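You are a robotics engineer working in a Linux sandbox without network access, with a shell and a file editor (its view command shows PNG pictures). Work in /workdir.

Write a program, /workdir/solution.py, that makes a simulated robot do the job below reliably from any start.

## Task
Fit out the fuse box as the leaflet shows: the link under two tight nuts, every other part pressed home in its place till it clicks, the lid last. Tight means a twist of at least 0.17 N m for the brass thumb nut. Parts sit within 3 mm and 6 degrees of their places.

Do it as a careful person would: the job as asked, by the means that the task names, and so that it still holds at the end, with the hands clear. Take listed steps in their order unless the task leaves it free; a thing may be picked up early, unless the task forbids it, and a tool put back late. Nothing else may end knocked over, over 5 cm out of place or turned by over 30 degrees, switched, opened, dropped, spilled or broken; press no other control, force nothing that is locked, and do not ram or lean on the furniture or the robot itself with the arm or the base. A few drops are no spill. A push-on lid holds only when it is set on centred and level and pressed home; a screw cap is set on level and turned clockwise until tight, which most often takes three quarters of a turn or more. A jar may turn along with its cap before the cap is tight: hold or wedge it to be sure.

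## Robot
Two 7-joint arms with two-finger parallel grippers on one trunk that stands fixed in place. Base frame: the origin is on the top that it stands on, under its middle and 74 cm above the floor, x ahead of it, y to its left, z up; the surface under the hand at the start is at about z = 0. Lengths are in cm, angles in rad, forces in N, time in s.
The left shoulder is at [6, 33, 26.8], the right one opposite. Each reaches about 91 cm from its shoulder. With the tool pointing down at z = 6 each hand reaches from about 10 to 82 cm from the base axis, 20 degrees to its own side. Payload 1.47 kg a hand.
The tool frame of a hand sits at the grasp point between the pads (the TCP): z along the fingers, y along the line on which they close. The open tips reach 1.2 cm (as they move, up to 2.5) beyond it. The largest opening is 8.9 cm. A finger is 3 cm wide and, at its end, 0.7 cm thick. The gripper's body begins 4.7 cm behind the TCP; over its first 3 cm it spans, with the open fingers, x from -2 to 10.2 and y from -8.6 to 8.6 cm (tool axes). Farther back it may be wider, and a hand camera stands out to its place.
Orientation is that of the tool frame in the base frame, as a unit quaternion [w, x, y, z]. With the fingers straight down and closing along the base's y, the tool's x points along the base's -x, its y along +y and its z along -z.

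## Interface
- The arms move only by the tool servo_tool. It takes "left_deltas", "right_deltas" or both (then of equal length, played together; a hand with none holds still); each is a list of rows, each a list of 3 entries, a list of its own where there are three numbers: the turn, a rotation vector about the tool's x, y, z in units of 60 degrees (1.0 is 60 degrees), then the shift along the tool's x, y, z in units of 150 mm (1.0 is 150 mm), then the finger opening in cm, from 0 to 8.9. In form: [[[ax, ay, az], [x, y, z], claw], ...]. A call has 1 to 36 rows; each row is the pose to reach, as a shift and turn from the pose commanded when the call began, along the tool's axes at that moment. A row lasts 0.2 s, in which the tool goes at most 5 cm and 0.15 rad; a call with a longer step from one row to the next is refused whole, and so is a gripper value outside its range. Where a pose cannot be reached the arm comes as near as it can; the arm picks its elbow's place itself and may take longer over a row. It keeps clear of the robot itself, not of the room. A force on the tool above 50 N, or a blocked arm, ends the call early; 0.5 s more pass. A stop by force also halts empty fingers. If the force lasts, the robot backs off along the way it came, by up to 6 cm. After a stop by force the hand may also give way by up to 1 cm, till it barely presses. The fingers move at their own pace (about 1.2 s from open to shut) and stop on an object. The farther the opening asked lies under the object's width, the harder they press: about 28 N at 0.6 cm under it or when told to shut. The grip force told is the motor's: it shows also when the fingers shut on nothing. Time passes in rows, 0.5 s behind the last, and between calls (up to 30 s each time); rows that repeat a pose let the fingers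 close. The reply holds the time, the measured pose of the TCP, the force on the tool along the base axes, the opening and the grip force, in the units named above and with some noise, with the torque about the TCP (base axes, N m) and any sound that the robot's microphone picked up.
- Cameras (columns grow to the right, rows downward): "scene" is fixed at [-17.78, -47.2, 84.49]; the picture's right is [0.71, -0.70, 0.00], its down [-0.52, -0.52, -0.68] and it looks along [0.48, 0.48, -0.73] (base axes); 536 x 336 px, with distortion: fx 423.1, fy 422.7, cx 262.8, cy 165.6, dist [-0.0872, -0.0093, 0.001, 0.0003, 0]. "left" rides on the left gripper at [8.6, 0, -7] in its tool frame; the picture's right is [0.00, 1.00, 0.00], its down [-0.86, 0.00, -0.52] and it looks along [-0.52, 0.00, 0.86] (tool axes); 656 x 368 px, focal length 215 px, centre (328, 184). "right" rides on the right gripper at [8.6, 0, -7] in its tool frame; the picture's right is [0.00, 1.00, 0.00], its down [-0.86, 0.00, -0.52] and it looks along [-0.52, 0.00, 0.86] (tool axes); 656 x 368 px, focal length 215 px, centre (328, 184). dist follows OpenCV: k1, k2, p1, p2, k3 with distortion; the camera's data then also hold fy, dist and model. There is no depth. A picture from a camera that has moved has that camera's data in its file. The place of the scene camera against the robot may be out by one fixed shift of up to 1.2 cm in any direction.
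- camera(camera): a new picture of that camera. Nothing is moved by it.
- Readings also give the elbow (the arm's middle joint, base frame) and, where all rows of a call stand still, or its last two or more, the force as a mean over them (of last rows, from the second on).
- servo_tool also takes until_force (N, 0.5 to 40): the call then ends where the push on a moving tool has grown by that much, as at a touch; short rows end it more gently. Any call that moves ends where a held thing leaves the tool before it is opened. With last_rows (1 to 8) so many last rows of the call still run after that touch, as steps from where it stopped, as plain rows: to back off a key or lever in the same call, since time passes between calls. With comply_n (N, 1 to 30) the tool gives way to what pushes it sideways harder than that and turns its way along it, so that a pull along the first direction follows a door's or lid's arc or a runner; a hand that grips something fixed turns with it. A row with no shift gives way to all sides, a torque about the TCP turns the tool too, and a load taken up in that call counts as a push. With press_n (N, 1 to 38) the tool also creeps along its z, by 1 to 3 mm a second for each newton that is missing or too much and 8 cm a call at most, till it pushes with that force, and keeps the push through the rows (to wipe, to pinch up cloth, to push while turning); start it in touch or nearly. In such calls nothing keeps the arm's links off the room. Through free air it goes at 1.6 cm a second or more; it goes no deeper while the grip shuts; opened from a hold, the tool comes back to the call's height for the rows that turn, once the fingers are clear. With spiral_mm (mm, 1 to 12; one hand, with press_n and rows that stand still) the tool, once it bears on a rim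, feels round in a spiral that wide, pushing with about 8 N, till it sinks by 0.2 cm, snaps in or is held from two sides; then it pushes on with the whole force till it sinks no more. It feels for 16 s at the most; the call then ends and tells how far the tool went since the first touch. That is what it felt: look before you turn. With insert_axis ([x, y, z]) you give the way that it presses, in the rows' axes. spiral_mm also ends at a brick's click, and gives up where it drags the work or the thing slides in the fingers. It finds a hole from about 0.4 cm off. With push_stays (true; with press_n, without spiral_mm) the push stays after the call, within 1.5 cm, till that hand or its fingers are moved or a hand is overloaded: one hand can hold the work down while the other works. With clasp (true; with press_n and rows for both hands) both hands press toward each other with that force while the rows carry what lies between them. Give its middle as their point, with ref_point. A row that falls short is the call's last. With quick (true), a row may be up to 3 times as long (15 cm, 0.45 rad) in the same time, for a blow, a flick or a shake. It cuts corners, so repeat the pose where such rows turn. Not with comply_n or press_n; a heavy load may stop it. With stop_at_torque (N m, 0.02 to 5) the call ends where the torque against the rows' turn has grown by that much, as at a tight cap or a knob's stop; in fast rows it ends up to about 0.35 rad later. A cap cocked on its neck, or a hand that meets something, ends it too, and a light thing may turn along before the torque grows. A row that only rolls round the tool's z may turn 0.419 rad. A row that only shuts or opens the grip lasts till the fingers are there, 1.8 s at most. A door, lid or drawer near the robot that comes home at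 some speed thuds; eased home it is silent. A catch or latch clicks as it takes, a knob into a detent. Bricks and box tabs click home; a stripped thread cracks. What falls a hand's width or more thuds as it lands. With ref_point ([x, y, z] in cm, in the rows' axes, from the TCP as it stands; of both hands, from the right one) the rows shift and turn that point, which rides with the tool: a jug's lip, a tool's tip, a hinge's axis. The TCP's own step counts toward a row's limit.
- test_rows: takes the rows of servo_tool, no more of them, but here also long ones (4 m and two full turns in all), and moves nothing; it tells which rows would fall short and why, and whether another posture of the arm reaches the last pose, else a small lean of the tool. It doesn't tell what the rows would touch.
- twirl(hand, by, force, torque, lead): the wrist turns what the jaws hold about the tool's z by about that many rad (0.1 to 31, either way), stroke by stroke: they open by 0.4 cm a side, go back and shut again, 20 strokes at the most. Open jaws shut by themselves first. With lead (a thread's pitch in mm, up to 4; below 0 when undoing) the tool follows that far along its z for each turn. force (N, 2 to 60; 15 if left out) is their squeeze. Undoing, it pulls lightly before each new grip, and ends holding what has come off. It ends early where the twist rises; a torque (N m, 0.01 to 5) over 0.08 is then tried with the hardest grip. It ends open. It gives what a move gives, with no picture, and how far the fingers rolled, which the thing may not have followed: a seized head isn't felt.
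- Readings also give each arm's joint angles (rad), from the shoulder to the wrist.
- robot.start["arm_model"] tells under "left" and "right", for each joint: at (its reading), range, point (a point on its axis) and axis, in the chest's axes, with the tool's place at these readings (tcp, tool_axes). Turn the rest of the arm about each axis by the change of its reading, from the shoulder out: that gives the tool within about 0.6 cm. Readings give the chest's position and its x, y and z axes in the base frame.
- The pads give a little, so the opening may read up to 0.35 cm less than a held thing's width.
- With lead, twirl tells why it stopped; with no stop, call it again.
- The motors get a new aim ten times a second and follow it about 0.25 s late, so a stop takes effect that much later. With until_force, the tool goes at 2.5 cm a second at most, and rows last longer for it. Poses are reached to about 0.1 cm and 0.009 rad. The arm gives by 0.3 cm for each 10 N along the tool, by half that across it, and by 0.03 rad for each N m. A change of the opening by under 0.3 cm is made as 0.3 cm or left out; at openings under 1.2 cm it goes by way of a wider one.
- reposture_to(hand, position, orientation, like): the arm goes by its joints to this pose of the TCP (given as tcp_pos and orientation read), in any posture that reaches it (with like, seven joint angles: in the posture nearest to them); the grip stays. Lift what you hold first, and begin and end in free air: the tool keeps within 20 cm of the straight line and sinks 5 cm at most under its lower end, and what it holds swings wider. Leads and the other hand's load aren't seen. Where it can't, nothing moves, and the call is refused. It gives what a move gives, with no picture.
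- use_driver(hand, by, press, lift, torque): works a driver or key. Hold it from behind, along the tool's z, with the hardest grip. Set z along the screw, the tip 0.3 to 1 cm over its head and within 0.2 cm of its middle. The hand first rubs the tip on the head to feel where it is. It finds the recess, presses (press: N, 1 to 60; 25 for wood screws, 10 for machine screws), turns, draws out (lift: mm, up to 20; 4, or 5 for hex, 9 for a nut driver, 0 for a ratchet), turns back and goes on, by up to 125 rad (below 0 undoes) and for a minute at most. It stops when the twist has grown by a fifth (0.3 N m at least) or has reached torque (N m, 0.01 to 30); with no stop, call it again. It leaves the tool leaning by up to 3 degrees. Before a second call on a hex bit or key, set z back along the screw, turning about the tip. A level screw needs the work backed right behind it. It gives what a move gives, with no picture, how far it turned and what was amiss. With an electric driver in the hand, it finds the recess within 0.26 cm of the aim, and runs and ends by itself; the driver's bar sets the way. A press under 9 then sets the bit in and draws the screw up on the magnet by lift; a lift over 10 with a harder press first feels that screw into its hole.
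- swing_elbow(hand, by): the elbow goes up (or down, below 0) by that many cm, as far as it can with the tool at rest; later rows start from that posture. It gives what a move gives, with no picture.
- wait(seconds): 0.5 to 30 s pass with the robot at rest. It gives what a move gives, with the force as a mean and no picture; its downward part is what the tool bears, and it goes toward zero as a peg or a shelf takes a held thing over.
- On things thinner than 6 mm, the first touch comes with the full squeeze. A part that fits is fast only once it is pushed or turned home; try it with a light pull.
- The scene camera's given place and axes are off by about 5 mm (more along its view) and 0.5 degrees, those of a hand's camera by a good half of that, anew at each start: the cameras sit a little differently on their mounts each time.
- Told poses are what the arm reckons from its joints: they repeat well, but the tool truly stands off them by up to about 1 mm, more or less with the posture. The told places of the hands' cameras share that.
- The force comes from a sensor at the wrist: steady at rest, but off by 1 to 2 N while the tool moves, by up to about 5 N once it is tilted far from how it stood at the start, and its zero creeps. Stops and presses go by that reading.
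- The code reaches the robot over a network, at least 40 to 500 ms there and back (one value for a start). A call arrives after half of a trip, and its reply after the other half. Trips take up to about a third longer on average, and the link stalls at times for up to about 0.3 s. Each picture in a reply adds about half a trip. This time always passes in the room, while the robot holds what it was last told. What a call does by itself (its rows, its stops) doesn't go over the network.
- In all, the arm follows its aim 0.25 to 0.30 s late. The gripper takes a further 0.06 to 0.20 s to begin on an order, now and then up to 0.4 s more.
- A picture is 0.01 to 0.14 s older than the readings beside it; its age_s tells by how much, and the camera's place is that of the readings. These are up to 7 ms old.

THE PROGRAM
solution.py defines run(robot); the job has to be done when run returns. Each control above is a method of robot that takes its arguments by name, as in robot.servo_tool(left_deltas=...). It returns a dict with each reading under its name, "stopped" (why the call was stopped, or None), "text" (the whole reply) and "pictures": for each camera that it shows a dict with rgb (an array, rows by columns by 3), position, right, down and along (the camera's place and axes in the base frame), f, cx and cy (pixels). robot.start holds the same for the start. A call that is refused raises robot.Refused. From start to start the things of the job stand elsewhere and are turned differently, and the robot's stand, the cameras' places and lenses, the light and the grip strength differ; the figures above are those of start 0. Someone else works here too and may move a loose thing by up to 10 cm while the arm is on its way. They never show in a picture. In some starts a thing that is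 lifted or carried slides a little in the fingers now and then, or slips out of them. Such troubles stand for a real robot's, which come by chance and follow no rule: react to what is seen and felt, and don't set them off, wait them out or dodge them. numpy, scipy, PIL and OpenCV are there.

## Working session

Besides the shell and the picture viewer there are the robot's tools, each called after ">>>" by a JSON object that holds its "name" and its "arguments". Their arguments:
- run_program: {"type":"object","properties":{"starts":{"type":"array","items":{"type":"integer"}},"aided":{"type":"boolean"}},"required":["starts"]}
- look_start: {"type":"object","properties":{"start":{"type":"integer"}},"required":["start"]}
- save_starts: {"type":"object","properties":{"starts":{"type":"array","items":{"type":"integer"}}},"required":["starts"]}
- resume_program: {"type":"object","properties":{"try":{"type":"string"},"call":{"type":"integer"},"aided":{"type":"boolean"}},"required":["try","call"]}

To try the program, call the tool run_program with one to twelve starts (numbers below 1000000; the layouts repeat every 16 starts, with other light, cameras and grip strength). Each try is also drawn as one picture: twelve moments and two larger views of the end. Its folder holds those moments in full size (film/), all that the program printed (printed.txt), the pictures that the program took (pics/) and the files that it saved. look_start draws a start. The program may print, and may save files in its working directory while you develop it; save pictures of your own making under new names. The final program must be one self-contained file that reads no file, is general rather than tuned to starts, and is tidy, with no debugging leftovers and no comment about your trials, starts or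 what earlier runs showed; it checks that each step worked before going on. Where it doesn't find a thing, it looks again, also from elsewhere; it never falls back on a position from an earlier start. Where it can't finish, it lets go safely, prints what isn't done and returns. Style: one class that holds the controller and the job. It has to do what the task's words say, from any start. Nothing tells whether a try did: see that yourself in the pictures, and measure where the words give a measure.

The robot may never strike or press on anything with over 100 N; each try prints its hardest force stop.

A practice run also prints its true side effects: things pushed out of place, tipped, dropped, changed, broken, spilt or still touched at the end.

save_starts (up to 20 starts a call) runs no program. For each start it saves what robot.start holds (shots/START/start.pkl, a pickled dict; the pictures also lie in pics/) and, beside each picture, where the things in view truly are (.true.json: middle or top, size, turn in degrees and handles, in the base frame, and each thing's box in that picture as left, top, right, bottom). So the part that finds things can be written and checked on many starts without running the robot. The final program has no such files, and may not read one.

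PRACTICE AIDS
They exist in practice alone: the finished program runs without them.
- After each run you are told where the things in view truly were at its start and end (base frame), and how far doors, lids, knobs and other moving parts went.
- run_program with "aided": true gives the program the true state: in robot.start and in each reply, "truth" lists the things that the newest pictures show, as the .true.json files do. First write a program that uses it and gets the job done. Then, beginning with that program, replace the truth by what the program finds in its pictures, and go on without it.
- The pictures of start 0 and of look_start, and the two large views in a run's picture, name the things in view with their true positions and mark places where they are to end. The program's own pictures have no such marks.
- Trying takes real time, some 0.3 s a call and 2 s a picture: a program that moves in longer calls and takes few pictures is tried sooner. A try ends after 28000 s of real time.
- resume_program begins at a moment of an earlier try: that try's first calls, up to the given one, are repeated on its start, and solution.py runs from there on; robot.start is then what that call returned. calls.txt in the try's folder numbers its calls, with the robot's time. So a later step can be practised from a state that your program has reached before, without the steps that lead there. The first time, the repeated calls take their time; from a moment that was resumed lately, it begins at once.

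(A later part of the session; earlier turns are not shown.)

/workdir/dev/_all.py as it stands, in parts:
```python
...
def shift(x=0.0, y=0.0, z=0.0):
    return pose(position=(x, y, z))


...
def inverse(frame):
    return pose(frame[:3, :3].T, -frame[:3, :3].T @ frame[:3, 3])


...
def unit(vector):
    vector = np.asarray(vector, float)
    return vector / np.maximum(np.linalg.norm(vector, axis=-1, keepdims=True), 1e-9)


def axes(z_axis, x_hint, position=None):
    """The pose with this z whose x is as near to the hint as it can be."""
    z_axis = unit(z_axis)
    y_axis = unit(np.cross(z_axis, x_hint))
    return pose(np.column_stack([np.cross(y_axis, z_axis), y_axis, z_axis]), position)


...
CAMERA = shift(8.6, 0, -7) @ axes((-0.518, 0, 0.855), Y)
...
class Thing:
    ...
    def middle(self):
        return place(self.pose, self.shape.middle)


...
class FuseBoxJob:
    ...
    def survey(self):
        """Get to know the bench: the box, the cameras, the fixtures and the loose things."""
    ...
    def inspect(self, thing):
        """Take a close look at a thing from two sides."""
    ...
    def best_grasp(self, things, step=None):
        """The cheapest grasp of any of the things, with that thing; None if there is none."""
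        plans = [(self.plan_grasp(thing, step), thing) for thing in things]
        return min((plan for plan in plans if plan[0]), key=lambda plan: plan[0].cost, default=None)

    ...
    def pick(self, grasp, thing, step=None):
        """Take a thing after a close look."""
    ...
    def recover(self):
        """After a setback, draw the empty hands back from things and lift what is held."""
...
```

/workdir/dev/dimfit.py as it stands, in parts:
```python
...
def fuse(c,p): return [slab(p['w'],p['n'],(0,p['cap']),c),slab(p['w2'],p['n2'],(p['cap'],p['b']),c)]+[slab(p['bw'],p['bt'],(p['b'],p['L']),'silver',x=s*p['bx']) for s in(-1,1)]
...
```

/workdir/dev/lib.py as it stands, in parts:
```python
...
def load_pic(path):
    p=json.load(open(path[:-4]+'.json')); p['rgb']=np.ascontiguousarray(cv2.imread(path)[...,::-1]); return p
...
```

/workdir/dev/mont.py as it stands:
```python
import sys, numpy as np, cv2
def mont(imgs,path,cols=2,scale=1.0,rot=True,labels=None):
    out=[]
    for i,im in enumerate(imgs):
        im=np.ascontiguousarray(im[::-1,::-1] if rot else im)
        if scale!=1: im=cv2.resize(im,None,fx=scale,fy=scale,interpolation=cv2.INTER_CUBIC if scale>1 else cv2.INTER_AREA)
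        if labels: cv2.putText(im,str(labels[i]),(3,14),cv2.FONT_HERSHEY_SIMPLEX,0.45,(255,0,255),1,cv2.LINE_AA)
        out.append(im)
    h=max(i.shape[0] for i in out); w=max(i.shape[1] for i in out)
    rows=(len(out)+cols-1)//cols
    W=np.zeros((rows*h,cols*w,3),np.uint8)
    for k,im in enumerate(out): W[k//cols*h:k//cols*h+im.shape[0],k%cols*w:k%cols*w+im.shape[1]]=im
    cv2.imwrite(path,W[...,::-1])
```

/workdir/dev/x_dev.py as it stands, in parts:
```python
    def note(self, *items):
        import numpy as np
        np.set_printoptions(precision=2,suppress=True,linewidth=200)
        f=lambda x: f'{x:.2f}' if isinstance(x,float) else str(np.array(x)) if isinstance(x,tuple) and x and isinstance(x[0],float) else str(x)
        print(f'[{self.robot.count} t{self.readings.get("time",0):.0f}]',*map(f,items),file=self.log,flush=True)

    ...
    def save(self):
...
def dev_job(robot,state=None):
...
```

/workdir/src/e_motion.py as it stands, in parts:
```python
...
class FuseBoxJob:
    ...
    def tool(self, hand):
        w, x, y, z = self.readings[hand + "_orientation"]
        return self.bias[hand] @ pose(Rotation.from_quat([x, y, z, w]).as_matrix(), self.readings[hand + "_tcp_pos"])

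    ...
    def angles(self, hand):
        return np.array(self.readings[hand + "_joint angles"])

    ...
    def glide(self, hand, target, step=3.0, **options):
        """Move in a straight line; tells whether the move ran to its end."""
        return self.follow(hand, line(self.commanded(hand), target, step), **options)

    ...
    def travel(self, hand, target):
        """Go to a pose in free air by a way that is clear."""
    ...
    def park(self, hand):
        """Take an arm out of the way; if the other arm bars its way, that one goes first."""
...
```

View /workdir/v/a.png

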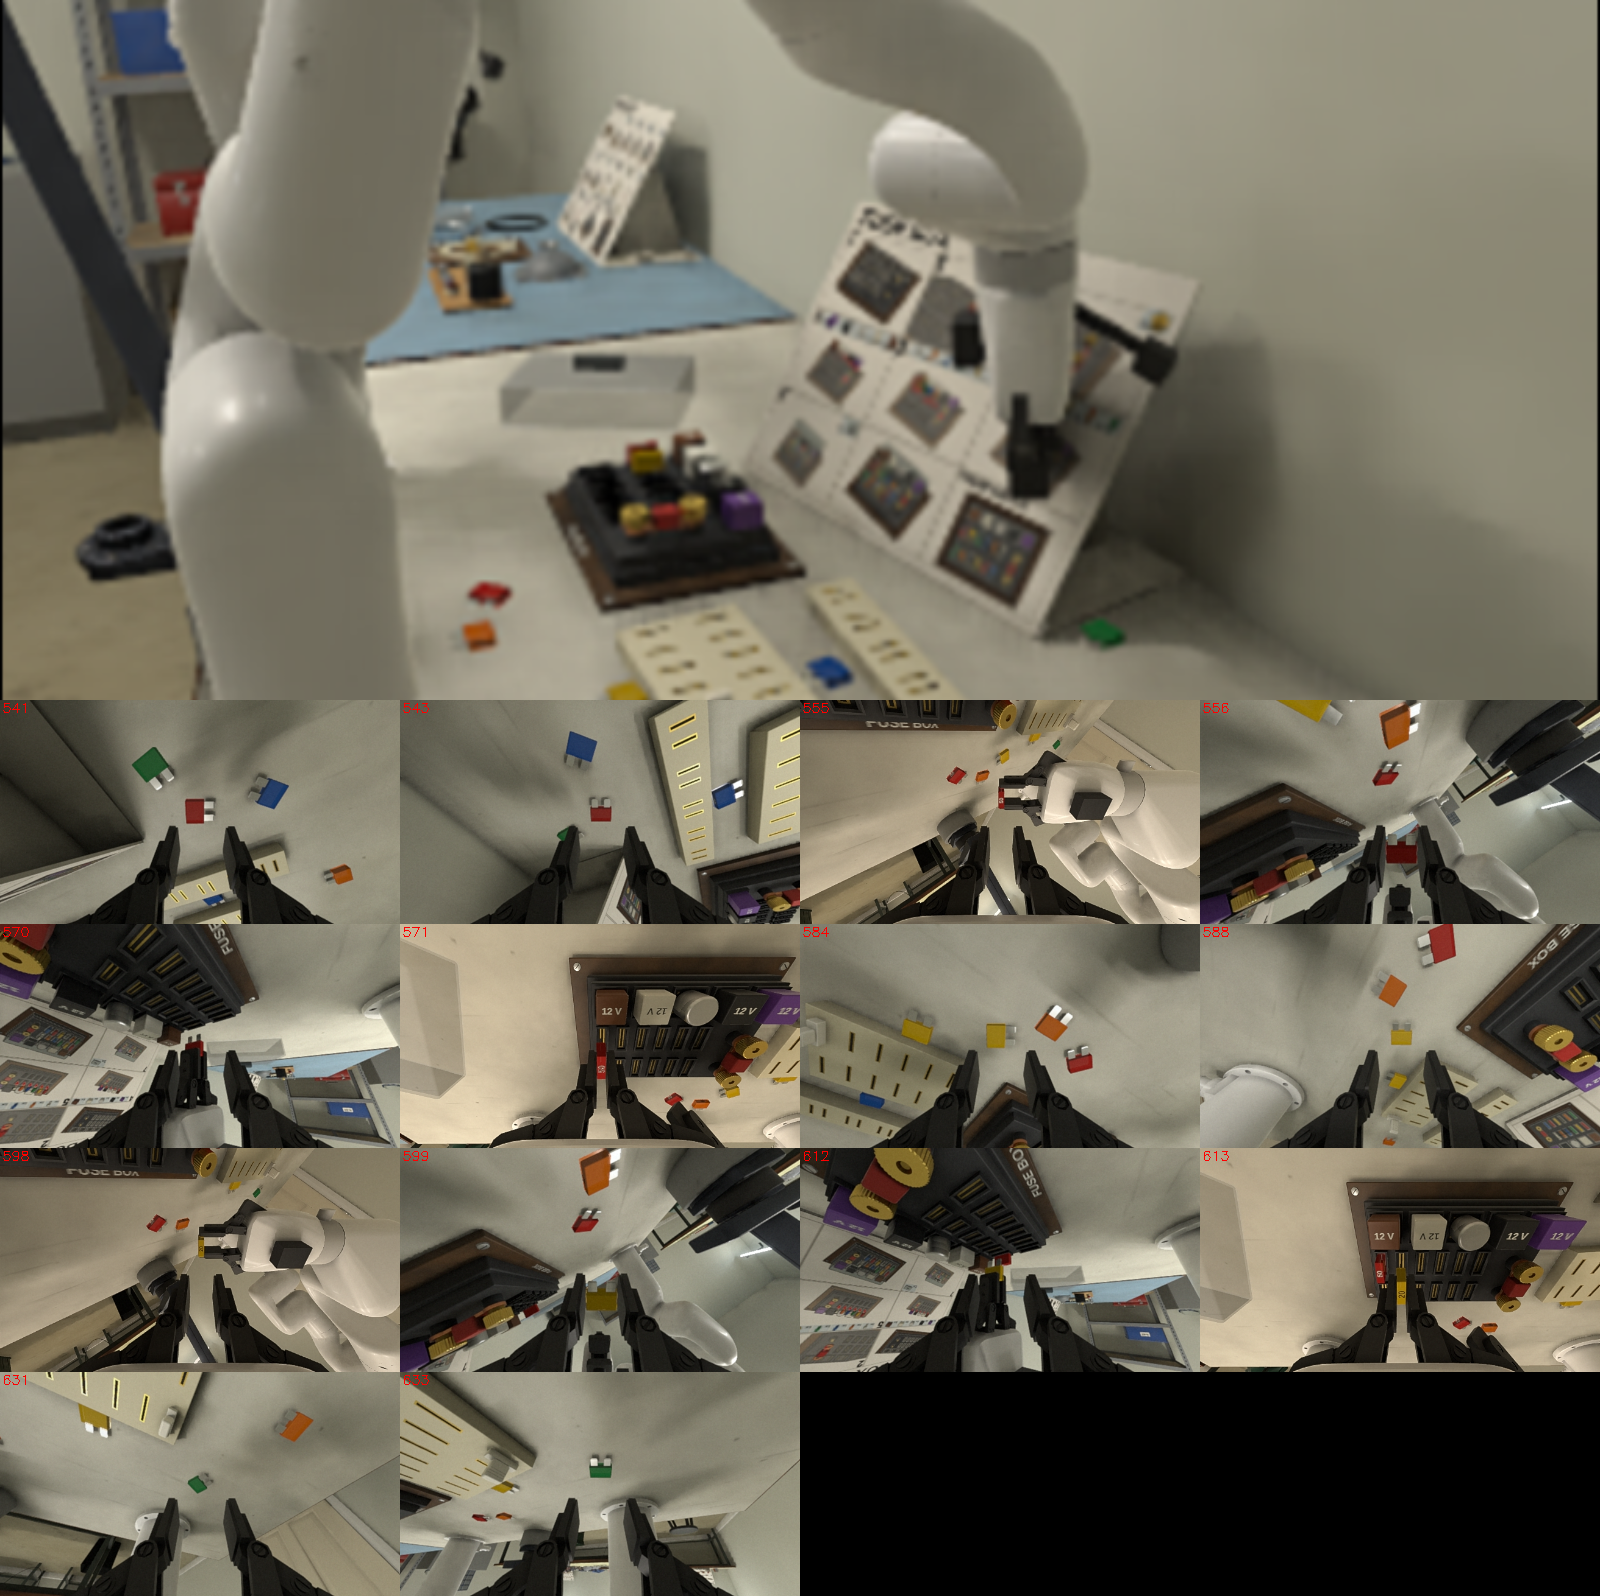

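```bash
cd /workdir && cat > /tmp/al.py <<'E'
from lib import *
import re
run=sys.argv[1]; a,b=int(sys.argv[2]),int(sys.argv[3])
num=lambda f:int(re.findall(r'(\d+)_\w+.png',f)[0])
fs=sorted([f for f in glob.glob(f'runs/{run}/pics/*.png') if num(f)>0],key=num)
calls=[l.split() for l in open(f'runs/{run}/calls.txt')]
i=0; prev=0; out=[]
for c in calls:
    n=int(c[0]); s=f"{n} {c[3][:5]} {float(c[1])-prev:.1f}"; prev=float(c[1])
    if c[3]=='camera':
        f=fs[i]; i+=1
        if a<=n<=b:
            p=load_pic(f); T=axes(p['along'],p['right'],p['position'])@inverse(CAMERA)
            s+=f" t{c[1]} [{f.split('/')[-1]} {T[:3,3].round(1)} z{T[:3,2].round(2)} x{T[:3,0].round(2)}]\n"
    if a<=n<=b: out.append(s)
print('; '.join(out))
E
./py /tmp/al.py 053_start141 556 900 | cut -c1-900
```

```text
556 repos 2.6; 557 servo 2.0; 558 camer 0.4 t1496.3 [612_right.png [29.8  8.4 12.6] z[ 0.34  0.49 -0.8 ] x[-0.46 -0.66 -0.6 ]]
; 559 camer 0.5 t1496.8 [613_left.png [35.5 14.5 10.4] z[-0. -0. -1.] x[ 1. -0. -0.]]
; 560 servo 2.0; 561 servo 2.3; 562 servo 2.2; 563 servo 2.5; 564 servo 2.3; 565 servo 1.5; 566 servo 1.6; 567 servo 3.0; 568 repos 3.2; 569 servo 1.4; 570 swing 1.2; 571 repos 5.0; 572 servo 2.7; 573 repos 1.6; 574 servo 3.0; 575 repos 3.3; 576 camer 0.4 t1536.0 [631_right.png [ 26.7 -31.1  12.3] z[-0.13 -0.08 -0.99] x[ 0.86  0.49 -0.15]]
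; 577 repos 2.0; 578 camer 0.3 t1538.3 [633_right.png [ 24.7 -34.9   9.3] z[-0.37  0.18 -0.91] x[ 0.83 -0.39 -0.41]]
; 579 servo 2.5; 580 servo 2.5; 581 servo 2.3; 582 servo 1.7; 583 servo 2.0; 584 servo 1.4; 585 repos 3.8; 586 servo 1.6; 587 servo 1.5; 588 servo 1.9; 589 servo 1.8; 590 servo 1.9; 591 servo 3.4; 592 repos 2.6; 593 repos 3.3; 594 servo 1.7; 595 repos 2.7; 596 repos 2.6; 597 servo 1.3; 598 camer 0.4 t1581.2 [653_left.png [20.9  9.5  7. ] z[-0.08  0.08 -0.99] x[-0.7   0.71  0.11]]
; 599 repos 3.2; 600 camer 0.4 t1584.8 [655_left.png [19.5  9.5  9.6] z[-0.  0. -1.] x[-0.71 -0.7  -0.  ]]
; 601 servo 2.3; 602 servo 2.5; 603 servo 2.4; 604 servo 1.9; 605 servo 1.9; 606 repos 4.8; 607 servo 1.5; 608 servo 2.8; 609 repos 2.0; 610 repos 2.1; 611 camer 0.6 t1609.6 [667_right.png [24.7 -7.6 16.4] z[-0.35  0.71 -0.61] x[ 0.87 -0.   -0.5 ]]
; 612 camer 0.6 t1610.2 [668_left.png [20.9  3.5  9.7] z[-0.36 -0.71 -0.61] x[-0.35  0.71 -0.61]]
; 613 servo 2.2; 614 servo 1.9; 615 servo 2.0; 616 servo 1.5; 617 servo 2.0; 618 repos 2.4; 619 repos 2.1; 620 servo 1.4; 621 repos 2.8; 622 servo 1.5; 623 repos 3.2; 624 camer 0.4 t1633.6 [680_left.png [34.  24.3 17.1] z[-0.   -0.48 -0.88] x[ 0.01  0.88 -0.48]]
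; 625 camer 0.6 t1634.2 [681_right.png [35.3 11.9 10.3] z[ 0.  0. -1.] x[ 1. -0.  0.]]
; 626 servo 2.0; 627 servo 2.7; 628 servo 2.1; 629 servo 2.5; 630 servo 2.2; 631 servo 1.6; 632 servo 1.5; 633 repos 3.7; 634 servo 2.0; 635 servo 1.4; 636 repos 5.1; 637 camer 0.3 t1661.3 [693_right.png [ 54.3 -33.1   7. ] z[-0.08  0.08 -0.99] x[-0.7   0.71  0.11]]
; 638 repos 3.3; 639 camer 0.4 t1665.0 [695_right.png [ 54.3 -31.8   9.5] z[ 0. -0. -1.] x[0.71 0.7  0.  ]]
; 640 servo 2.1; 641 servo 2.5; 642 servo 2.3; 643 servo 1.8; 644 servo 2.0; 645 repos 4.3; 646 servo 1.4; 647 servo 1.7; 648 repos 2.1; 649 repos 2.0; 650 camer 0.3 t1687.5 [706_left.png [24.8  7.6 16.5] z[-0.35 -0.71 -0.61] x[ 0.87  0.   -0.5 ]]
; 651 camer 0.7 t1688.2 [707_right.png [20.9 -3.5  9.7] z[-0.36  0.71 -0.61] x[-0.35 -0.71 -0.61]]
; 652 servo 2.1; 653 servo 2.2; 654 servo 2.1; 655 servo 1.8; 656 servo 1.7; 657 repos 2.4; 658 repos 2.2; 659 servo 1.3; 660 repos 2.7; 661 servo 1.5; 662 repos 2.8; 663 repos 2.5; 664 servo 1.7; 665 camer 0.4 t1715.6 [722_right.png [29.7  3.6 12.6] z[ 0.34  0.49 -0.8 ] x[-0.46 -0.65 -0.6 ]]
; 666 camer 0.6 t1716.2 [723_left.png [35.4  9.8 10.4] z[ 0. -0. -1.] x[ 1. -0.  0.]]
; 667 servo 1.9; 668 servo 2.6; 669 servo 2.2; 670 servo 2.5; 671 servo 2.1; 672 servo 1.6; 673 servo 1.5; 674 servo 2.6; 675 repos 3.3; 676 servo 1.3; 677 servo 1.5; 678 repos 7.5; 679 camer 0.3 t1747.1 [736_right.png [ 36.8 -38.7   7. ] z[-0.11 -0.01 -0.99] x[-0.98 -0.14  0.11]]
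; 680 repos 6.8; 681 camer 0.4 t1754.3 [738_right.png [ 35.6 -37.9   9.5] z[ 0. -0. -1.] x[-0.13  0.99 -0.  ]]
; 682 servo 2.2; 683 servo 2.5; 684 servo 2.3; 685 servo 1.8; 686 servo 1.9; 687 servo 1.8; 688 repos 5.6; 689 servo 1.6; 690 repos 2.2; 691 repos 2.0; 692 camer 0.3 t1778.5 [749_left.png [24.8  7.6 16.5] z[-0.35 -0.71 -0.61] x[ 0.87 -0.   -0.5 ]]
; 693 camer 0.6 t1779.1 [750_right.png [20.8 -3.5  9.8] z[-0.36  0.71 -0.61] x[-0.35 -0.71 -0.61]]
; 694 servo 2.2; 695 servo 2.2; 696 servo 1.9; 697 servo 1.6; 698 servo 1.7; 699 repos 2.4; 700 repos 2.2; 701 servo 1.2; 702 repos 2.6; 703 servo 1.5; 704 repos 2.7; 705 repos 2.6; 706 servo 1.6; 707 camer 0.5 t1806.0 [765_right.png [29.7  1.3 12.5] z[ 0.34  0.49 -0.8 ] x[-0.47 -0.65 -0.6 ]]
; 708 camer 0.5 t1806.5 [766_left.png [35.5  7.3 10.3] z[ 0.  0. -1.] x[ 1. -0.  0.]]
; 709 servo 2.0; 710 servo 2.6; 711 servo 2.1; 712 servo 2.5; 713 servo 2.2; 714 servo 1.7; 715 servo 1.5; 716 servo 2.5; 717 repos 2.4; 718 repos 2.5; 719 servo 1.3; 720 servo 1.2; 721 repos 3.6; 722 servo 1.9; 723 camer 0.4 t1836.9 [781_left.png [ 29.3 -26.4   9.3] z[-0.01  0.11 -0.99] x[-0.07  0.99  0.11]]
; 724 servo 2.4; 725 repos 2.9; 726 camer 0.4 t1842.6 [784_left.png [ 29.2 -25.3  12.8] z[-0.  0. -1.] x[ 1.    0.08 -0.  ]]
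; 727 servo 2.6; 728 servo 2.4; 729 servo 2.4; 730 servo 1.7; 731 servo 2.0; 732 repos 2.2; 733 servo 1.7; 734 repos 3.2; 735 repos 2.9; 736 servo 1.5; 737 camer 0.4 t1865.6 [795_right.png [29.5 -1.4 12.8] z[ 0.34  0.49 -0.8 ] x[-0.46 -0.65 -0.6 ]]
; 738 camer 0.6 t1866.2 [796_left.png [35.4  4.9 10.6] z[-0.  0. -1.] x[ 1. -0. -0.]]
; 739 servo 1.9; 740 servo 2.4; 741 servo 2.1; 742 servo 2.2; 743 servo 1.5; 744 servo 1.5; 745 servo 2.2; 746 repos 2.2; 747 repos 3.0; 748 servo 1.6; 749 servo 1.2; 750 repos 3.8; 751 repos 2.9; 752 repos 2.7; 753 repos 2.5; 754 repos 2.4; 755 repos 2.3; 756 servo 2.2; 757 servo 2.6; 758 repos 2.0; 759 camer 0.4 t1911.8 [818_right.png [ 60.7 -22.8   9.5] z[-0.08 -0.08 -0.99] x[-0.7  -0.7   0.11]]
; 760 repos 7.0; 761 repos 2.5; 762 camer 0.4 t1921.7 [821_right.png [ 61.  -22.7   9.5] z[ 0.    0.11 -0.99] x[0.   0.99 0.11]]
; 763 repos 5.8; 764 repos 3.7; 765 camer 0.4 t1931.6 [824_right.png [ 60.8 -30.2  16.9] z[ 0.   -0.28 -0.96] x[-0.   -0.96  0.28]]
; 766 repos 1.7; 767 camer 0.4 t1933.7 [826_right.png [ 55.9 -16.2  17. ] z[ 0.   -0.28 -0.96] x[-0.   -0.96  0.28]]
; 768 repos 7.1; 769 servo 1.6; 770 repos 1.4; 771 camer 0.4 t1944.2 [830_right.png [ 57.8 -15.7  22.3] z[-0.02 -0.   -1.  ] x[-1.    0.    0.02]]
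; 772 repos 8.7; 773 camer 0.4 t1953.3 [832_right.png [ 46.  -26.8  17. ] z[-0.   -0.28 -0.96] x[-0.   -0.96  0.28]]
; 774 repos 2.0; 775 camer 0.4 t1955.7 [834_right.png [ 29.  -26.8  16.9] z[-0.   -0.28 -0.96] x[-0.   -0.96  0.28]]
; 776 repos 3.3; 777 camer 0.4 t1959.4 [836_right.png [46.  -4.4 17. ] z[-0.   -0.28 -0.96] x[-0.   -0.96  0.28]]
; 778 repos 2.6; 779 camer 0.4 t1962.4 [838_right.png [29.  -4.3 16.9] z[-0.   -0.28 -0.96] x[-0.   -0.96  0.28]]
; 780 repos 6.8; 781 camer 0.4 t1969.6 [840_right.png [12.8 -3.8 16.9] z[-0.28 -0.   -0.96] x[-0.96  0.    0.28]]
; 782 repos 5.3; 783 camer 0.4 t1975.3 [842_right.png [21.4 19.6 22.3] z[ 0.02 -0.   -1.  ] x[1.   0.   0.02]]
; 784 repos 3.4; 785 repos 2.8; 786 repos 3.6; 787 camer 0.4 t1985.5 [847_left.png [46.  19.4 17. ] z[-0.   -0.28 -0.96] x[-0.   -0.96  0.28]]
; 788 repos 2.9; 789 camer 0.4 t1988.8 [849_left.png [29.1 19.3 17. ] z[-0.   -0.28 -0.96] x[-0.   -0.96  0.28]]
; 790 repos 3.0; 791 camer 0.4 t1992.2 [851_left.png [46.  41.8 17. ] z[-0.   -0.28 -0.96] x[-0.   -0.96  0.28]]
; 792 repos 2.8; 793 camer 0.4 t1995.4 [853_left.png [29.2 41.8 17. ] z[-0.   -0.28 -0.96] x[-0.   -0.96  0.28]]
; 794 repos 7.3; 795 camer 0.4 t2003.1 [855_left.png [56.5 26.2 16.3] z[-0.02  0.   -1.  ] x[-1.    0.    0.02]]
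; 796 repos 2.3; 797 camer 0.4 t2005.8 [857_left.png [28.6 26.3 16.9] z[-0.28  0.   -0.96] x[-0.96 -0.    0.28]]
; 798 repos 7.8; 799 camer 0.4 t2014.0 [859_left.png [60.7 61.3 17. ] z[-0.28  0.   -0.96] x[-0.96  0.    0.28]]
; 800 servo 2.1; 801 repos 2.6; 802 camer 0.3 t2019.0 [862_left.png [28.7 61.2 17. ] z[-0.28  0.   -0.96] x[-0.96 -0.    0.28]]
; 803 repos 4.1; 804 camer 0.4 t2023.5 [864_left.png [ 8.7 61.8 17. ] z[-0.    0.28 -0.96] x[0.   0.96 0.28]]
; 805 repos 3.1; 806 repos 2.9; 807 camer 0.4 t2029.9 [867_right.png [ 61.4 -45.4  16.9] z[ 0.28  0.   -0.96] x[ 0.96 -0.    0.28]]
; 808 repos 5.7; 809 camer 0.4 t2036.0 [869_right.png [ 28.5 -45.3  16.9] z[-0.28 -0.   -0.96] x[-0.96 -0.    0.28]]
; 810 repos 7.7; 811 camer 0.4 t2044.1 [871_right.png [ 60.5 -10.3  17. ] z[-0.27  0.   -0.96] x[-0.96 -0.    0.27]]
; 812 servo 2.1; 813 repos 2.3; 814 camer 0.4 t2048.9 [874_right.png [ 28.5 -10.3  16.9] z[-0.28  0.   -0.96] x[-0.96 -0.    0.28]]
; 815 repos 5.9; 816 repos 4.8; 817 camer 0.4 t2060.0 [877_right.png [  8.6 -10.8  16.9] z[ 0.   -0.28 -0.96] x[ 0.   -0.96  0.28]]
; 818 servo 4.5; 819 repos 3.9; 820 servo 1.4; 821 camer 0.3 t2070.1 [881_right.png [ 58.2 -27.5   7. ] z[ 0.05 -0.09 -0.99] x[ 0.49 -0.86  0.11]]
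; 822 repos 3.8; 823 camer 0.4 t2074.3 [883_right.png [ 58.  -28.9   9.6] z[-0. -0. -1.] x[-0.87 -0.49  0.  ]]
; 824 servo 2.2; 825 servo 2.4; 826 servo 2.3; 827 servo 2.0; 828 servo 1.9; 829 repos 2.8; 830 servo 1.4; 831 servo 1.6; 832 repos 2.2; 833 repos 2.8; 834 camer 0.5 t2096.4 [895_left.png [24.9  7.6 16.4] z[-0.35 -0.71 -0.61] x[ 0.87 -0.   -0.5 ]]
; 835 camer 0.5 t2096.9 [896_right.png [20.8 -3.5  9.7] z[-0.35  0.71 -0.61] x[-0.36 -0.71 -0.61]]
; 836 servo 2.2; 837 servo 2.1; 838 servo 2.0; 839 servo 1.6; 840 servo 1.9; 841 repos 2.2; 842 repos 2.3; 843 servo 1.4; 844 repos 3.5; 845 servo 1.5; 846 repos 2.8; 847 repos 2.4; 848 camer 0.4 t2123.2 [909_right.png [21.9  6.7 17. ] z[ 0.28  0.39 -0.88] x[-0.51 -0.71 -0.48]]
; 849 camer 0.6 t2123.8 [910_left.png [30.7 16.9 10.4] z[ 0. -0. -1.] x[ 1.   -0.01  0.  ]]
; 850 servo 1.8; 851 servo 2.1; 852 servo 2.2; 853 servo 2.5; 854 servo 2.1; 855 servo 1.8; 856 servo 1.5; 857 servo 1.6; 858 repos 3.0; 859 servo 1.4; 860 servo 1.6; 861 repos 7.3; 862 servo 1.5; 863 camer 0.5 t2154.7 [924_right.png [11.8 -8.5  6.9] z[ 0.01 -0.11 -0.99] x[ 0.05 -0.99  0.11]]
; 864 servo 4.2; 865 repos 4.9; 866 repos 2.7; 867 servo 1.2; 868 camer 0.4 t2168.1 [929_right.png [10.9 -9.4  9.5] z[-0. -0. -1.] x[-1.   -0.05  0.  ]]
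; 869 repos 5.7; 870 repos 4.9; 871 camer 0.3 t2179.0 [932_right.png [ 11.8 -16.8  16.9] z[-0.   -0.28 -0.96] x[ 0.   -0.96  0.28]]
; 872 repos 3.1; 873 camer 0.3 t2182.4 [934_right.png [11.4 -2.3 16.3] z[ 0.02 -0.   -1.  ] x[ 1.   -0.    0.02]]
; 874 repos 3.6; 875 camer 0.3 t2186.3 [936_right.png [16.8 -1.9 16.9] z[-0.    0.28 -0.96] x[0.01 0.96 0.28]]
; 876 servo 2.5; 877 repos 1.3; 878 servo 1.3; 879 camer 0.4 t2191.8 [940_right.png [15.5 -6.2  7. ] z[-0.    0.11 -0.99] x[-0.03  0.99  0.11]]
; 880 servo 1.6; 881 repos 3.0; 882 camer 0.4 t2196.8 [944_right.png [15.7 -5.2  9.5] z[-0. -0. -1.] x[ 1.    0.03 -0.  ]]
; 883 servo 2.3; 884 servo 2.5; 885 servo 2.3; 886 servo 2.0; 887 servo 2.1; 888 repos 1.3; 889 servo 1.6; 890 servo 2.2; 891 servo 1.6; 892 servo 1.9; 893 servo 1.7; 894 repos 3.1; 895 servo 1.7; 896 camer 0.4 t2223.5 [958_right.png [14.  -7.2  6.9] z[-0.   -0.11 -0.99] x[-0.   -0.99  0.11]]
; 897 servo 4.3; 898 repos 4.8; 899 repos 2.8; 900 servo 1.3
```

```bash
cd /workdir
cp /tmp/al.py dev/al.py
cat > dev/x_e1.py <<'E'


def run(robot):
    j=dev_job(robot)
    j.survey(); j.save()
    step=[s for s in j.todo if s.kind=='green fuse'][0]
    for k in range(2):
        things=[t for t in j.loose if t.kind=='green fuse' and t.middle[0]>50]
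        if not things: break
        g=j.best_grasp(things,step)
        print('grasp',g[0].hand,g[0].cost,g[0].tool.round(2))
        try:
            j.pick(*g,step); break
        except Setback as e:
            print(e); print(j.readings['text'])
            for c in ('scene','right'): j.robot.camera(camera=c)
            j.recover()
E
./mk dev/x_dev.py dev/x_e1.py; sed -n 175,374p src/a_geom.py
```

```text
2406 solution.py
    """The middles of equal pieces of a line, and the length of one piece."""
    length = np.linalg.norm(end - start)
    count = max(1, round(length / step))
    return start + (end - start) * ((np.arange(count) + 0.5) / count)[:, None], length / count


def face_samples(solid, step):
    """Rows of point, normal and area that cover a prism."""
    count = len(solid.corners) // 2
    low, high = solid.corners[:count], solid.corners[count:]
    rows = []
    for i in range(count):
        spots, width = spaced(low[i], low[(i + 1) % count], step)
        rises, height = spaced(np.zeros(3), high[i] - low[i], step)
        rows += [[*(p + rise), *solid.normals[i], width * height] for p in spots for rise in rises]
    least, size = low.min(0), np.ptp(low, axis=0)
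    spots, width = spaced(least, least + X * size[0], step)
    across, depth = spaced(np.zeros(3), Y * size[1], step)
    for point in (p + offset for p in spots for offset in across):
        if (solid.normals[:count] @ point < solid.offsets[:count]).all():
            rows.append([*point, *-Z, width * depth])
            rows.append([*(point + high[0] - low[0]), *Z, width * depth])
    return np.array(rows)


def edge_samples(solid, step):
    """Rows of point, direction, both faces' normals, length and sharpness along a prism's edges."""
    count = len(solid.corners) // 2
    low, high = solid.corners[:count], solid.corners[count:]
    rows = []
    for i in range(count):
        j = (i + 1) % count
        for start, end, other, sharp in ((low[i], low[j], -Z, True), (high[i], high[j], Z, True),
                                         (low[j], high[j], solid.normals[j], not solid.smooth)):
            spots, length = spaced(start, end, step)
            rows += [[*p, *unit(end - start), *solid.normals[i], *other, length, sharp] for p in spots]
    return np.array(rows)


def shape(solids, step=0.4, **properties):
    """A model of a thing: its solids, with samples of their outer faces and edges."""
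    faces, edges, materials = [], [], []
    for solid in solids:
        others = [other for other in solids if other is not solid]
        rows = face_samples(solid, step)
        faces.append(rows[clearance(rows[:, :3], others) > 0.01])
        rows = edge_samples(solid, step)
        alike = [other for other in others if other.material == solid.material]
        edges.append(rows[(clearance(rows[:, :3], alike) > 0.02) & (clearance(rows[:, :3], others) > -0.005)])
        materials += [solid.material] * len(faces[-1])
    corners = np.vstack([solid.corners for solid in solids])
    low, high = corners.min(0), corners.max(0)
    return SimpleNamespace(solids=solids, faces=np.vstack(faces), edges=np.vstack(edges), materials=materials,
                           corners=corners, middle=(low + high) / 2, size=high - low,
                           hull=block(*zip(low, high)), **properties)


# ------------------------------------------------------------------------------ the robot

def tip_reach(opening):
    """How far the fingertips reach beyond the TCP; they swing on links."""
    return np.sqrt(5.5 ** 2 - (opening / 2 - 0.9) ** 2) - 3.0


def finger_solids(opening):
    inner, tip = opening / 2, tip_reach(opening)
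    pieces = ((1.5, 0.0, 0.7, 0.0, 5.2), (0.65, 0.7, 1.3, 0.9, 4.2), (1.5, 0.4, 1.9, 3.9, 6.0),
              (1.0, 1.2, 3.5, 5.0, 8.0))
    return [block((-half, half), (side * (inner + y0), side * (inner + y1)), (tip - z0, tip - z1), "black")
            for side in (-1, 1) for half, y0, y1, z0, z1 in pieces]


def hand_solids(opening):
    return finger_solids(opening) + [slab(4.0, 7.0, (-7.7, -4.7)), slab(7.0, 11.0, (-15.0, -7.7)),
                                     slab(3.6, 3.6, (-10.2, -6.2), x=9.3)]


@functools.cache
def hand_spheres(opening):
    """Rows of centre and radius that cover a hand, finely at the fingertips."""
    inner, tip = opening / 2, tip_reach(opening)
    rows = []
    for side in (-1, 1):
        rows += [(x, side * (inner + y), tip - z, 0.0) for x in np.linspace(-1.5, 1.5, 7) for y in (0, 0.35, 0.7)
                 for z in (0, 0.45, 0.9, 1.5, 2.2, 3.0)]
        rows += [(x, side * (inner + 1.3), tip - z, 0.0) for x in (-0.65, 0, 0.65) for z in (0.9, 1.5, 2.2, 3.0)]
        rows += [(x, side * (inner + 1.1), tip - 4.6, 0.8) for x in (-0.8, 0.8)]
        rows += [(0, side * (inner + 2.6), tip - 6.1, 1.1), (0, side * (inner / 2 + 5), -6.8, 1.8),
                 (0, side * 1.5, -6.7, 2.1), (0, side * 2.0, -10.5, 3.9), (0, side * 5.0, -16.5, 2.0)]
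    rows += [(9.2, 0, -8.0, 2.4), (6.5, 0, -10.8, 1.3), (-5.2, 0, -10.5, 2.4),
             (0, 0, -15, 4.3), (0, 0, -20, 4.5), (0, 0, -25, 5.0)]
    return np.array(rows)


def body_spheres(opening):
    """The spheres of a hand without its fingertips."""
    spheres = hand_spheres(round(opening, 1))
    return spheres[spheres[:, 3] > 0]


def arm_chain(model, chest):
    """An arm's joints in the base frame."""
    low, high = np.array(model["range"]).T
    joint_axes = unit(model["axis"])
    return SimpleNamespace(
        at=np.array(model["at"]), low=low + 0.08, high=high - 0.08, axes=joint_axes,
        points=np.array(model["point"]) + chest, cross=np.cross(np.eye(3), joint_axes[:, None]),
        tool=axes(model["tool_axes"][2], model["tool_axes"][0], np.array(model["tcp"]) + chest))


def forward(chain, angles):
    """The tool's pose, and each joint's point and axis."""
    change = (angles - chain.at)[:, None, None]
    turns = np.eye(3) + np.sin(change) * chain.cross + (1 - np.cos(change)) * chain.cross @ chain.cross
    rotation, position = np.eye(3), np.zeros(3)
    points, joint_axes = np.empty((7, 3)), np.empty((7, 3))
    for i in range(7):
        points[i], joint_axes[i] = rotation @ chain.points[i] + position, rotation @ chain.axes[i]
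        rotation = rotation @ turns[i]
        position = points[i] - rotation @ chain.points[i]
    return pose(rotation, position) @ chain.tool, points, joint_axes


def converge(chain, target, angles, slack=0.0, elbow_up=0.0):
    """Damped least squares toward the target, with the joints' ranges widened by slack; the angles and what is left."""
    low, high = chain.low - slack, chain.high + slack
    for _ in range(40):
        tool, points, joint_axes = forward(chain, angles)
        error = np.r_[(target[:3, 3] - tool[:3, 3]) / 30, rotation_vector(target @ inverse(tool))]
        jacobian = np.vstack([np.cross(joint_axes, tool[:3, 3] - points).T / 30, joint_axes.T])
        free = np.ones(7)
        for _ in range(2):
            active = jacobian * free
            solver = active.T @ np.linalg.inv(active @ active.T + 3e-4 * np.eye(6))
            wish = -elbow_up * angles * (np.arange(7) == 2) * free
            step = solver @ (error - active @ wish) + wish
            free = free * ~(((angles >= high) & (step > 0)) | ((angles <= low) & (step < 0)))
        angles = np.clip(angles + step * min(1.0, 0.5 / max(np.abs(step).max(), 1e-9)), low, high)
        if np.abs(step).max() < 3e-3:
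            break
    return angles, np.linalg.norm(error)


def posture(chain, side, target):
    """Joint angles with the elbow up that reach the target, or None."""
    wrist = place(target, (0, 0, -22)) - chain.points[0]
    angles = np.array([-side * np.arctan2(wrist[1], wrist[0]), 0.0, 0.0, 1.9, 0.0, 1.2, 0.0])
    roll = forward(chain, angles)[0][:3, :3].T @ target[:3, 0]
    angles[6] = side * -np.arctan2(roll[1], roll[0])
    wrist_only = np.eye(7)[6]
    angles, _ = converge(chain, target, angles, 9 * wrist_only, 0.5)
    angles[6] = np.clip((angles[6] + np.pi) % (2 * np.pi) - np.pi, chain.low[6] + 0.05, chain.high[6] - 0.05)
    angles, error = converge(chain, target, angles, -0.05 * wrist_only, 0.5)
    return angles if error < 4e-3 else None


def pieces(chain, start, end):
    """Postures that cut an even turning of the joints into pieces in which the tool goes fairly straight."""
    for count in (1, 2, 3, 4):
        path = np.array([forward(chain, angles)[0][:3, 3] for angles in np.linspace(start, end, 4 * count + 1)])
        straight = np.vstack([np.linspace(one, two, 4, endpoint=False) for one, two in zip(path[::4], path[4::4])])
        bulge = path[:-1] - straight
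        if np.linalg.norm(bulge, axis=1).max() < 15 and bulge[:, 2].min() > -3.5:
            break
    return np.linspace(start, end, count + 1)[1:]


def strain(angles):
    """How awkward a posture is: 0 unless the arm leans far back, folds up, stretches or twists its elbow aside."""
    return np.maximum(0, [-0.8 - angles[1], angles[3] - 2.95, 1.0 - angles[3], abs(angles[2]) - 0.3]) @ (4, 10, 5, 2)


def arm_spheres(chain, angles):
    """Spheres over the upper arm, and spheres over the forearm and wrist."""
    _, points, _ = forward(chain, angles)
    upper = [(*(points[1] + share * (points[3] - points[1])), 7.5) for share in (0, 0.33, 0.66, 1)]
    fore = [(*(points[3] + share * (points[4] - points[3])), 7.0) for share in (0.25, 0.5, 0.75, 1)]
    return np.array(upper), np.array(fore)


def sphere_gap(first, second):
    distances = np.linalg.norm(first[:, None, :3] - second[None, :, :3], axis=2)
    return (distances - first[:, None, 3] - second[None, :, 3]).min()


def carried(frame, spheres):
    return np.column_stack([place(frame, spheres[:, :3]), spheres[:, 3]])


def room_left(spheres, solids):
    """The least distance of the spheres from the solids."""
    return (clearance(spheres[:, :3], solids) - spheres[:, 3]).min()


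ROBOT_SOLIDS = [rod(5.2, (0, 11)), slab(14.0, 5.0, (7, 12), x=-1.5), slab(14.0, 5.0, (10, 80), x=-5.0)] + [
    solid for y in (-33, 33)
    for solid in (rod(6.6, (0, 1.5), x=6, y=y), rod(5.0, (0, 18), x=6, y=y), slab(8, 6, (0, 6), x=-1, y=y))]
KEEP_OUT = ROBOT_SOLIDS + [rod(7.0, (3.35, 18), x=7.5, y=y) for y in (-33, 33)]
```

>>> {"name": "run_program", "arguments": {"starts": [141], "aided": true}}

```text
start 141: the program ran to its end; ended at 174 s after 69 calls; force stops 0; side effects: fb green1 is still touched; picture: runs/054_start141/film.png
truly, at the start (base frame, cm): copper link middle [19.4, 11.6, 0.8], turned 109.0 degrees; brass thumb nut middle [21.4, 17.9, 0.8], turned -158.0 degrees; brass thumb nut middle [38.5, 25.2, 0.8], turned 128.0 degrees; brown relay middle [45.4, 5.2, 1.8], turned 34.0 degrees; white relay middle [47.8, -5.4, 1.4], turned -85.0 degrees; round flasher middle [31.1, -32.5, 1.4], turned 115.0 degrees; black relay middle [45.1, 12.7, 1.8], turned 0.0 degrees; purple relay middle [10.8, -15.4, 1.4], turned 168.0 degrees; red fuse middle [17.5, 1.0, 0.5], turned -128.0 degrees; yellow fuse middle [20.1, -9.2, 0.5], turned 122.0 degrees; green fuse middle [60.9, -22.6, 0.5], turned -172.0 degrees; blue fuse middle [53.7, -32.3, 0.5], turned 45.0 degrees; orange fuse middle [11.9, -9.3, 0.5], turned -177.0 degrees; green fuse middle [22.2, -33.6, 0.5], turned -25.0 degrees; orange fuse middle [35.9, -38.8, 0.5], turned 98.0 degrees; yellow fuse middle [24.2, -17.7, 0.5], turned 158.0 degrees
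truly, at the end (base frame, cm): copper link middle [19.4, 11.6, 0.8], turned 109.0 degrees; brass thumb nut middle [21.4, 17.9, 0.8], turned -158.0 degrees; brass thumb nut middle [38.5, 25.2, 0.8], turned 128.0 degrees; brown relay middle [45.4, 5.2, 1.8], turned 34.0 degrees; white relay middle [47.8, -5.4, 1.4], turned -85.0 degrees; round flasher middle [31.1, -32.5, 1.4], turned 115.0 degrees; black relay middle [45.1, 12.7, 1.8], turned 0.0 degrees; purple relay middle [10.8, -15.4, 1.4], turned 168.0 degrees; red fuse middle [17.5, 1.0, 0.5], turned -128.0 degrees; yellow fuse middle [20.1, -9.2, 0.5], turned 122.0 degrees; green fuse middle [57.1, -23.2, 6.1], turned -174.0 degrees; blue fuse middle [53.7, -32.3, 0.5], turned 45.0 degrees; orange fuse middle [11.9, -9.3, 0.5], turned -177.0 degrees; green fuse middle [22.2, -33.6, 0.5], turned -25.0 degrees; orange fuse middle [35.9, -38.8, 0.5], turned 98.0 degrees; yellow fuse middle [24.2, -17.7, 0.5], turned 158.0 degrees
grasp right 11.644331585689432 [[  0.8    0.12   0.58  60.57]
 [  0.1   -0.99   0.07 -22.68]
 [  0.59  -0.    -0.81   3.  ]
 [  0.     0.     0.     1.  ]]
```

```bash
cd /workdir && cat runs/054_start141/log.txt; cat > dev/x_e1.py <<'E'


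def run(robot):
    j=dev_job(robot)
    j.survey(); j.save()
    step=[s for s in j.todo if s.kind=='green fuse'][0]
    plain=j.swing
    def swing(hand,target,angles,margin):
        j.note('swing',hand,j.tool(hand)[:3,3],j.angles(hand),'->',target[:3,3],angles,margin)
        plain(hand,target,angles,margin)
    j.swing=swing
    class Done(Exception): pass
    def review(*a): raise Done
    j.review=review
    for y in (8.4,-1.4):
        j.park('left'); j.park('right')
        j.failed_grasps=[]
        j.travel('right',axes(unit(np.array([0.34,0.49,-0.8])),unit(np.array([-0.46,-0.66,-0.6])),(29.8,y,12.6)))
        things=[t for t in j.loose if t.kind=='green fuse' and t.middle[0]>50]
        g=j.best_grasp(things,step)
        print('grasp',g[0].hand,g[0].cost,g[0].tool.round(2))
        try:
            j.pick(*g,step)
        except Done: print('fine')
        except Setback as e:
            print(e); print(j.readings['text'])
            for c in ('scene','right'): j.robot.camera(camera=c)
            j.glide('right',shift(-4,-4,0)@j.tool('right'))
E
./mk dev/x_dev.py dev/x_e1.py
```

```text
[55 t110] spotted 20 missing 0
[55 t110] survey [35.    7.99  0.05] missing []
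[64 t162] review green fuse green fuse 0.32 0.34 [ 60.89 -22.59   0.43] [-0.  1. -0.]
[64 t162] grasp green fuse right move 10.90 4.04 [ 60.6  -22.63   3.01] [ 0.5   0.07 -0.87]
[68 t172] closed 2.88 [-0.5  0.1  0.7] 27.70
2417 solution.py
```

>>> {"name": "run_program", "arguments": {"starts": [141], "aided": true}}

```text
start 141: the program ran to its end; ended at 199 s after 77 calls; force stops 1, the hardest at 50 N; side effects: none; picture: runs/055_start141/film.png
truly, at the start (base frame, cm): copper link middle [19.4, 11.6, 0.8], turned 109.0 degrees; brass thumb nut middle [21.4, 17.9, 0.8], turned -158.0 degrees; brass thumb nut middle [38.5, 25.2, 0.8], turned 128.0 degrees; brown relay middle [45.4, 5.2, 1.8], turned 34.0 degrees; white relay middle [47.8, -5.4, 1.4], turned -85.0 degrees; round flasher middle [31.1, -32.5, 1.4], turned 115.0 degrees; black relay middle [45.1, 12.7, 1.8], turned 0.0 degrees; purple relay middle [10.8, -15.4, 1.4], turned 168.0 degrees; red fuse middle [17.5, 1.0, 0.5], turned -128.0 degrees; yellow fuse middle [20.1, -9.2, 0.5], turned 122.0 degrees; green fuse middle [60.9, -22.6, 0.5], turned -172.0 degrees; blue fuse middle [53.7, -32.3, 0.5], turned 45.0 degrees; orange fuse middle [11.9, -9.3, 0.5], turned -177.0 degrees; green fuse middle [22.2, -33.6, 0.5], turned -25.0 degrees; orange fuse middle [35.9, -38.8, 0.5], turned 98.0 degrees; yellow fuse middle [24.2, -17.7, 0.5], turned 158.0 degrees
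truly, at the end (base frame, cm): copper link middle [19.4, 11.6, 0.8], turned 109.0 degrees; brass thumb nut middle [21.4, 17.9, 0.8], turned -158.0 degrees; brass thumb nut middle [38.5, 25.2, 0.8], turned 128.0 degrees; brown relay middle [45.4, 5.2, 1.8], turned 34.0 degrees; white relay middle [47.8, -5.4, 1.4], turned -85.0 degrees; round flasher middle [31.1, -32.5, 1.4], turned 115.0 degrees; black relay middle [45.1, 12.7, 1.8], turned 0.0 degrees; purple relay middle [10.8, -15.4, 1.4], turned 168.0 degrees; red fuse middle [17.5, 1.0, 0.5], turned -128.0 degrees; yellow fuse middle [20.1, -9.2, 0.5], turned 122.0 degrees; green fuse middle [60.9, -22.6, 0.5], turned -172.0 degrees; blue fuse middle [53.7, -32.3, 0.5], turned 45.0 degrees; orange fuse middle [11.9, -9.3, 0.5], turned -177.0 degrees; green fuse middle [22.2, -33.6, 0.5], turned -25.0 degrees; orange fuse middle [35.9, -38.8, 0.5], turned 98.0 degrees; yellow fuse middle [24.2, -17.7, 0.5], turned 158.0 degrees
grasp right 1.4920016995708059 [[ -0.99  -0.11   0.    60.01]
 [ -0.11   0.99  -0.   -22.73]
 [  0.    -0.    -1.     2.6 ]
 [  0.     0.     0.     1.  ]]
fine
grasp right 1.4920016995708059 [[ -0.99  -0.11   0.    60.01]
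 [ -0.11   0.99  -0.   -22.73]
 [  0.    -0.    -1.     2.6 ]
 [  0.     0.     0.     1.  ]]
the right arm has stopped on its way
time: 195.8
left_tcp_pos: [24.11, 66.03, 30.06]
left_orientation: [0.002, 0.939, 0.343, 0.0]
left_wrist_force: [-0.6, 0.0, 0.0]
left_moment: [0.0, -0.1, -0.01]
left_gripper_width: 8.87
left_gripper_force: 0.1
left_joint angles: [-1.094, -0.346, 0.019, 2.178, 0.01, 1.311, -0.379]
left_elbow: [3.8, 28.51, 56.22]
right_tcp_pos: [56.82, -16.72, 7.97]
right_orientation: [0.02, 0.966, -0.248, 0.069]
right_wrist_force: [-4.7, -1.4, 1.8]
right_moment: [-0.03, -0.13, 0.06]
right_gripper_width: 4.12
right_gripper_force: 0.1
right_joint angles: [0.335, 0.356, 0.005, 2.063, -0.188, 0.639, 0.988]
right_elbow: [20.29, -28.01, 52.39]
chest position: [0.0, 0.01, 26.8]
chest axes: [[1.0, 0.0, 0.0], [0.0, 1.0, 0.0], [0.0, 0.0, 1.0]]
stops so far: 1, the hardest at 50 N
stopped (right hand): the force on the tool passed its limit at 50 N (the readings are from after the stop); the commanded pose is now the measured one
```

```bash
cd /workdir && cat runs/055_start141/log.txt; ls runs/055_start141/pics | grep png | tail -4; cat > /tmp/a.py <<'E'
from rv import *
import inspect, rv
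print(inspect.getsource(rv)[:1800])
E
./mk; ./py /tmp/a.py
```

```text
[55 t110] spotted 20 missing 0
[55 t110] survey [34.99  7.98  0.03] missing []
[55 t110] swing left [27.6  45.97 20.84] [-0.44 -0.52  0.01  2.56 -0.12  1.37  2.74] -> [24. 66. 30.] [-1.07 -0.35 -0.    2.18 -0.    1.31 -0.37] 2.00
[56 t145] swing right [ 24.05 -66.01  30.03] [-1.09 -0.35  0.02  2.19  0.    1.31 -0.38] -> [29.8  8.4 12.6] [ 1.25  0.05  0.01  2.63  0.83 -0.23  2.56] 2.00
[60 t157] swing right [27.38  4.85 18.17] [-0.54  0.39  1.99  2.48  1.78 -0.61  1.52] -> [ 60.74 -21.28  10.02] [ 0.25  0.45 -0.01  1.82 -0.13  0.89  1.79] 2.00
[61 t159] swing right [27.4   4.85 18.15] [-0.9   0.19  2.27  2.43  2.07 -0.42  1.29] -> [ 32. -24.  28.] [ 0.33 -0.71 -0.    2.5  -0.    1.36 -0.45] 2.00
[63 t164] swing right [ 31.96 -24.08  27.99] [ 0.33 -0.72  0.    2.5   0.    1.35 -0.45] -> [ 60.74 -21.28  10.02] [ 0.25  0.45 -0.01  1.82 -0.13  0.89  1.79] 2.00
[66 t169] swing right [ 60.75 -21.63   7.04] [ 0.24  0.5  -0.    1.84 -0.15  0.82  1.8 ] -> [ 32. -24.  28.] [ 0.33 -0.71 -0.    2.5  -0.    1.36 -0.45] 2.00
[67 t175] swing right [ 32.04 -24.08  28.  ] [ 0.33 -0.71 -0.    2.5   0.    1.36 -0.46] -> [ 60.01 -22.73   9.6 ] [-0.14  0.45  0.37  1.88 -0.21  0.85 -2.92] 2.00
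[69 t179] swing right [ 60.03 -22.71   9.6 ] [-0.13  0.44  0.35  1.88 -0.2   0.85 -2.92] -> [ 24. -66.  30.] [-1.07 -0.35 -0.    2.18 -0.    1.31 -0.37] 2.00
[70 t184] swing right [ 23.95 -66.01  30.03] [-1.07 -0.35 -0.    2.18  0.    1.31 -0.38] -> [29.8 -1.4 12.6] [ 0.81 -0.22 -0.03  2.96 -0.42 -0.25 -2.88] 2.00
[73 t191] swing right [29.82 -1.43 12.61] [ 0.81 -0.22 -0.04  2.96 -0.45 -0.25 -2.86] -> [ 60.77 -21.61   7.04] [ 0.25  0.5  -0.01  1.84 -0.14  0.82  1.8 ] 2.00
[74 t191] STOPPED reposture_to stopped (right hand): the force on the tool passed its limit at 50 N (the readings are from after the stop); the commanded pose is now the measured one
085_right.png
089_right.png
096_scene.png
097_right.png
2322 solution.py
from ds import *
def unpickle_all(path):
    out=[]
    with open(path,'rb') as f:
        while True:
            try: out.append(pickle.load(f))
            except EOFError: return out
def rundir(r):
    return sorted(glob.glob(f'/workdir/runs/{r}*'))[0]
def views(r):
    d=rundir(r); pics=[(f,json.load(open(f))) for f in sorted(glob.glob(d+'/pics/*.json')) if 'true' not in f and '/000_' not in f and 'scene' not in f]
    out=[]; k=0
    for m in unpickle_all(d+'/views.pkl'):
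        while k<len(pics) and np.abs(np.array(pics[k][1]['position'])-m['told'][:3,3]).max()>0.011: k+=1
        if k>=len(pics): break
        m['rgb']=np.ascontiguousarray(cv2.imread(pics[k][0][:-5]+'.png')[...,::-1]); m['file']=pics[k][0][:-5]+'.png'; k+=1
        v=fat(m); out.append(v)
    return out
def state(r,n=None):
    fs=sorted(glob.glob(rundir(r)+'/state_*.pkl')); f=fs[-1] if n is None else [f for f in fs if int(f[-8:-4])<=n][-1]
    from mock import Mock
    j=FuseBoxJob(Mock(0)); d=pickle.load(open(f,'rb')); allsteps=[s for g in LEAFLET_STEPS for s in g]
    for k in('loose','seated','mistakes'): d[k]=[Thing(*t) for t in d[k]]
    d['held']={h:t and Held(*t) for h,t in d['held'].items()}; d['todo']=[allsteps[i] for i in d['todo']]
    if d['racks'] and not isinstance(d['racks'][0],tuple): d['fixtures']=d['fixtures'][:10]+d['fixtures'][12:]; d['markings']=d['markings'][:len(BOX_MARKINGS)]; d['racks']=[(r.shape,r.pose) for r in d['racks']]
    d['racks']=[Rack(*r) for r in d['racks']]
    d.pop("last_station",0); vars(j).update(d); j.note=lambda *a: print(*a); j.dump=lambda *a:0; j.save=lambda:0
    return j
def save(name,im): cv2.imwrite(f'/workdir/v/{name}.png',np.ascontiguousarray(im[...,::-1]))
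```

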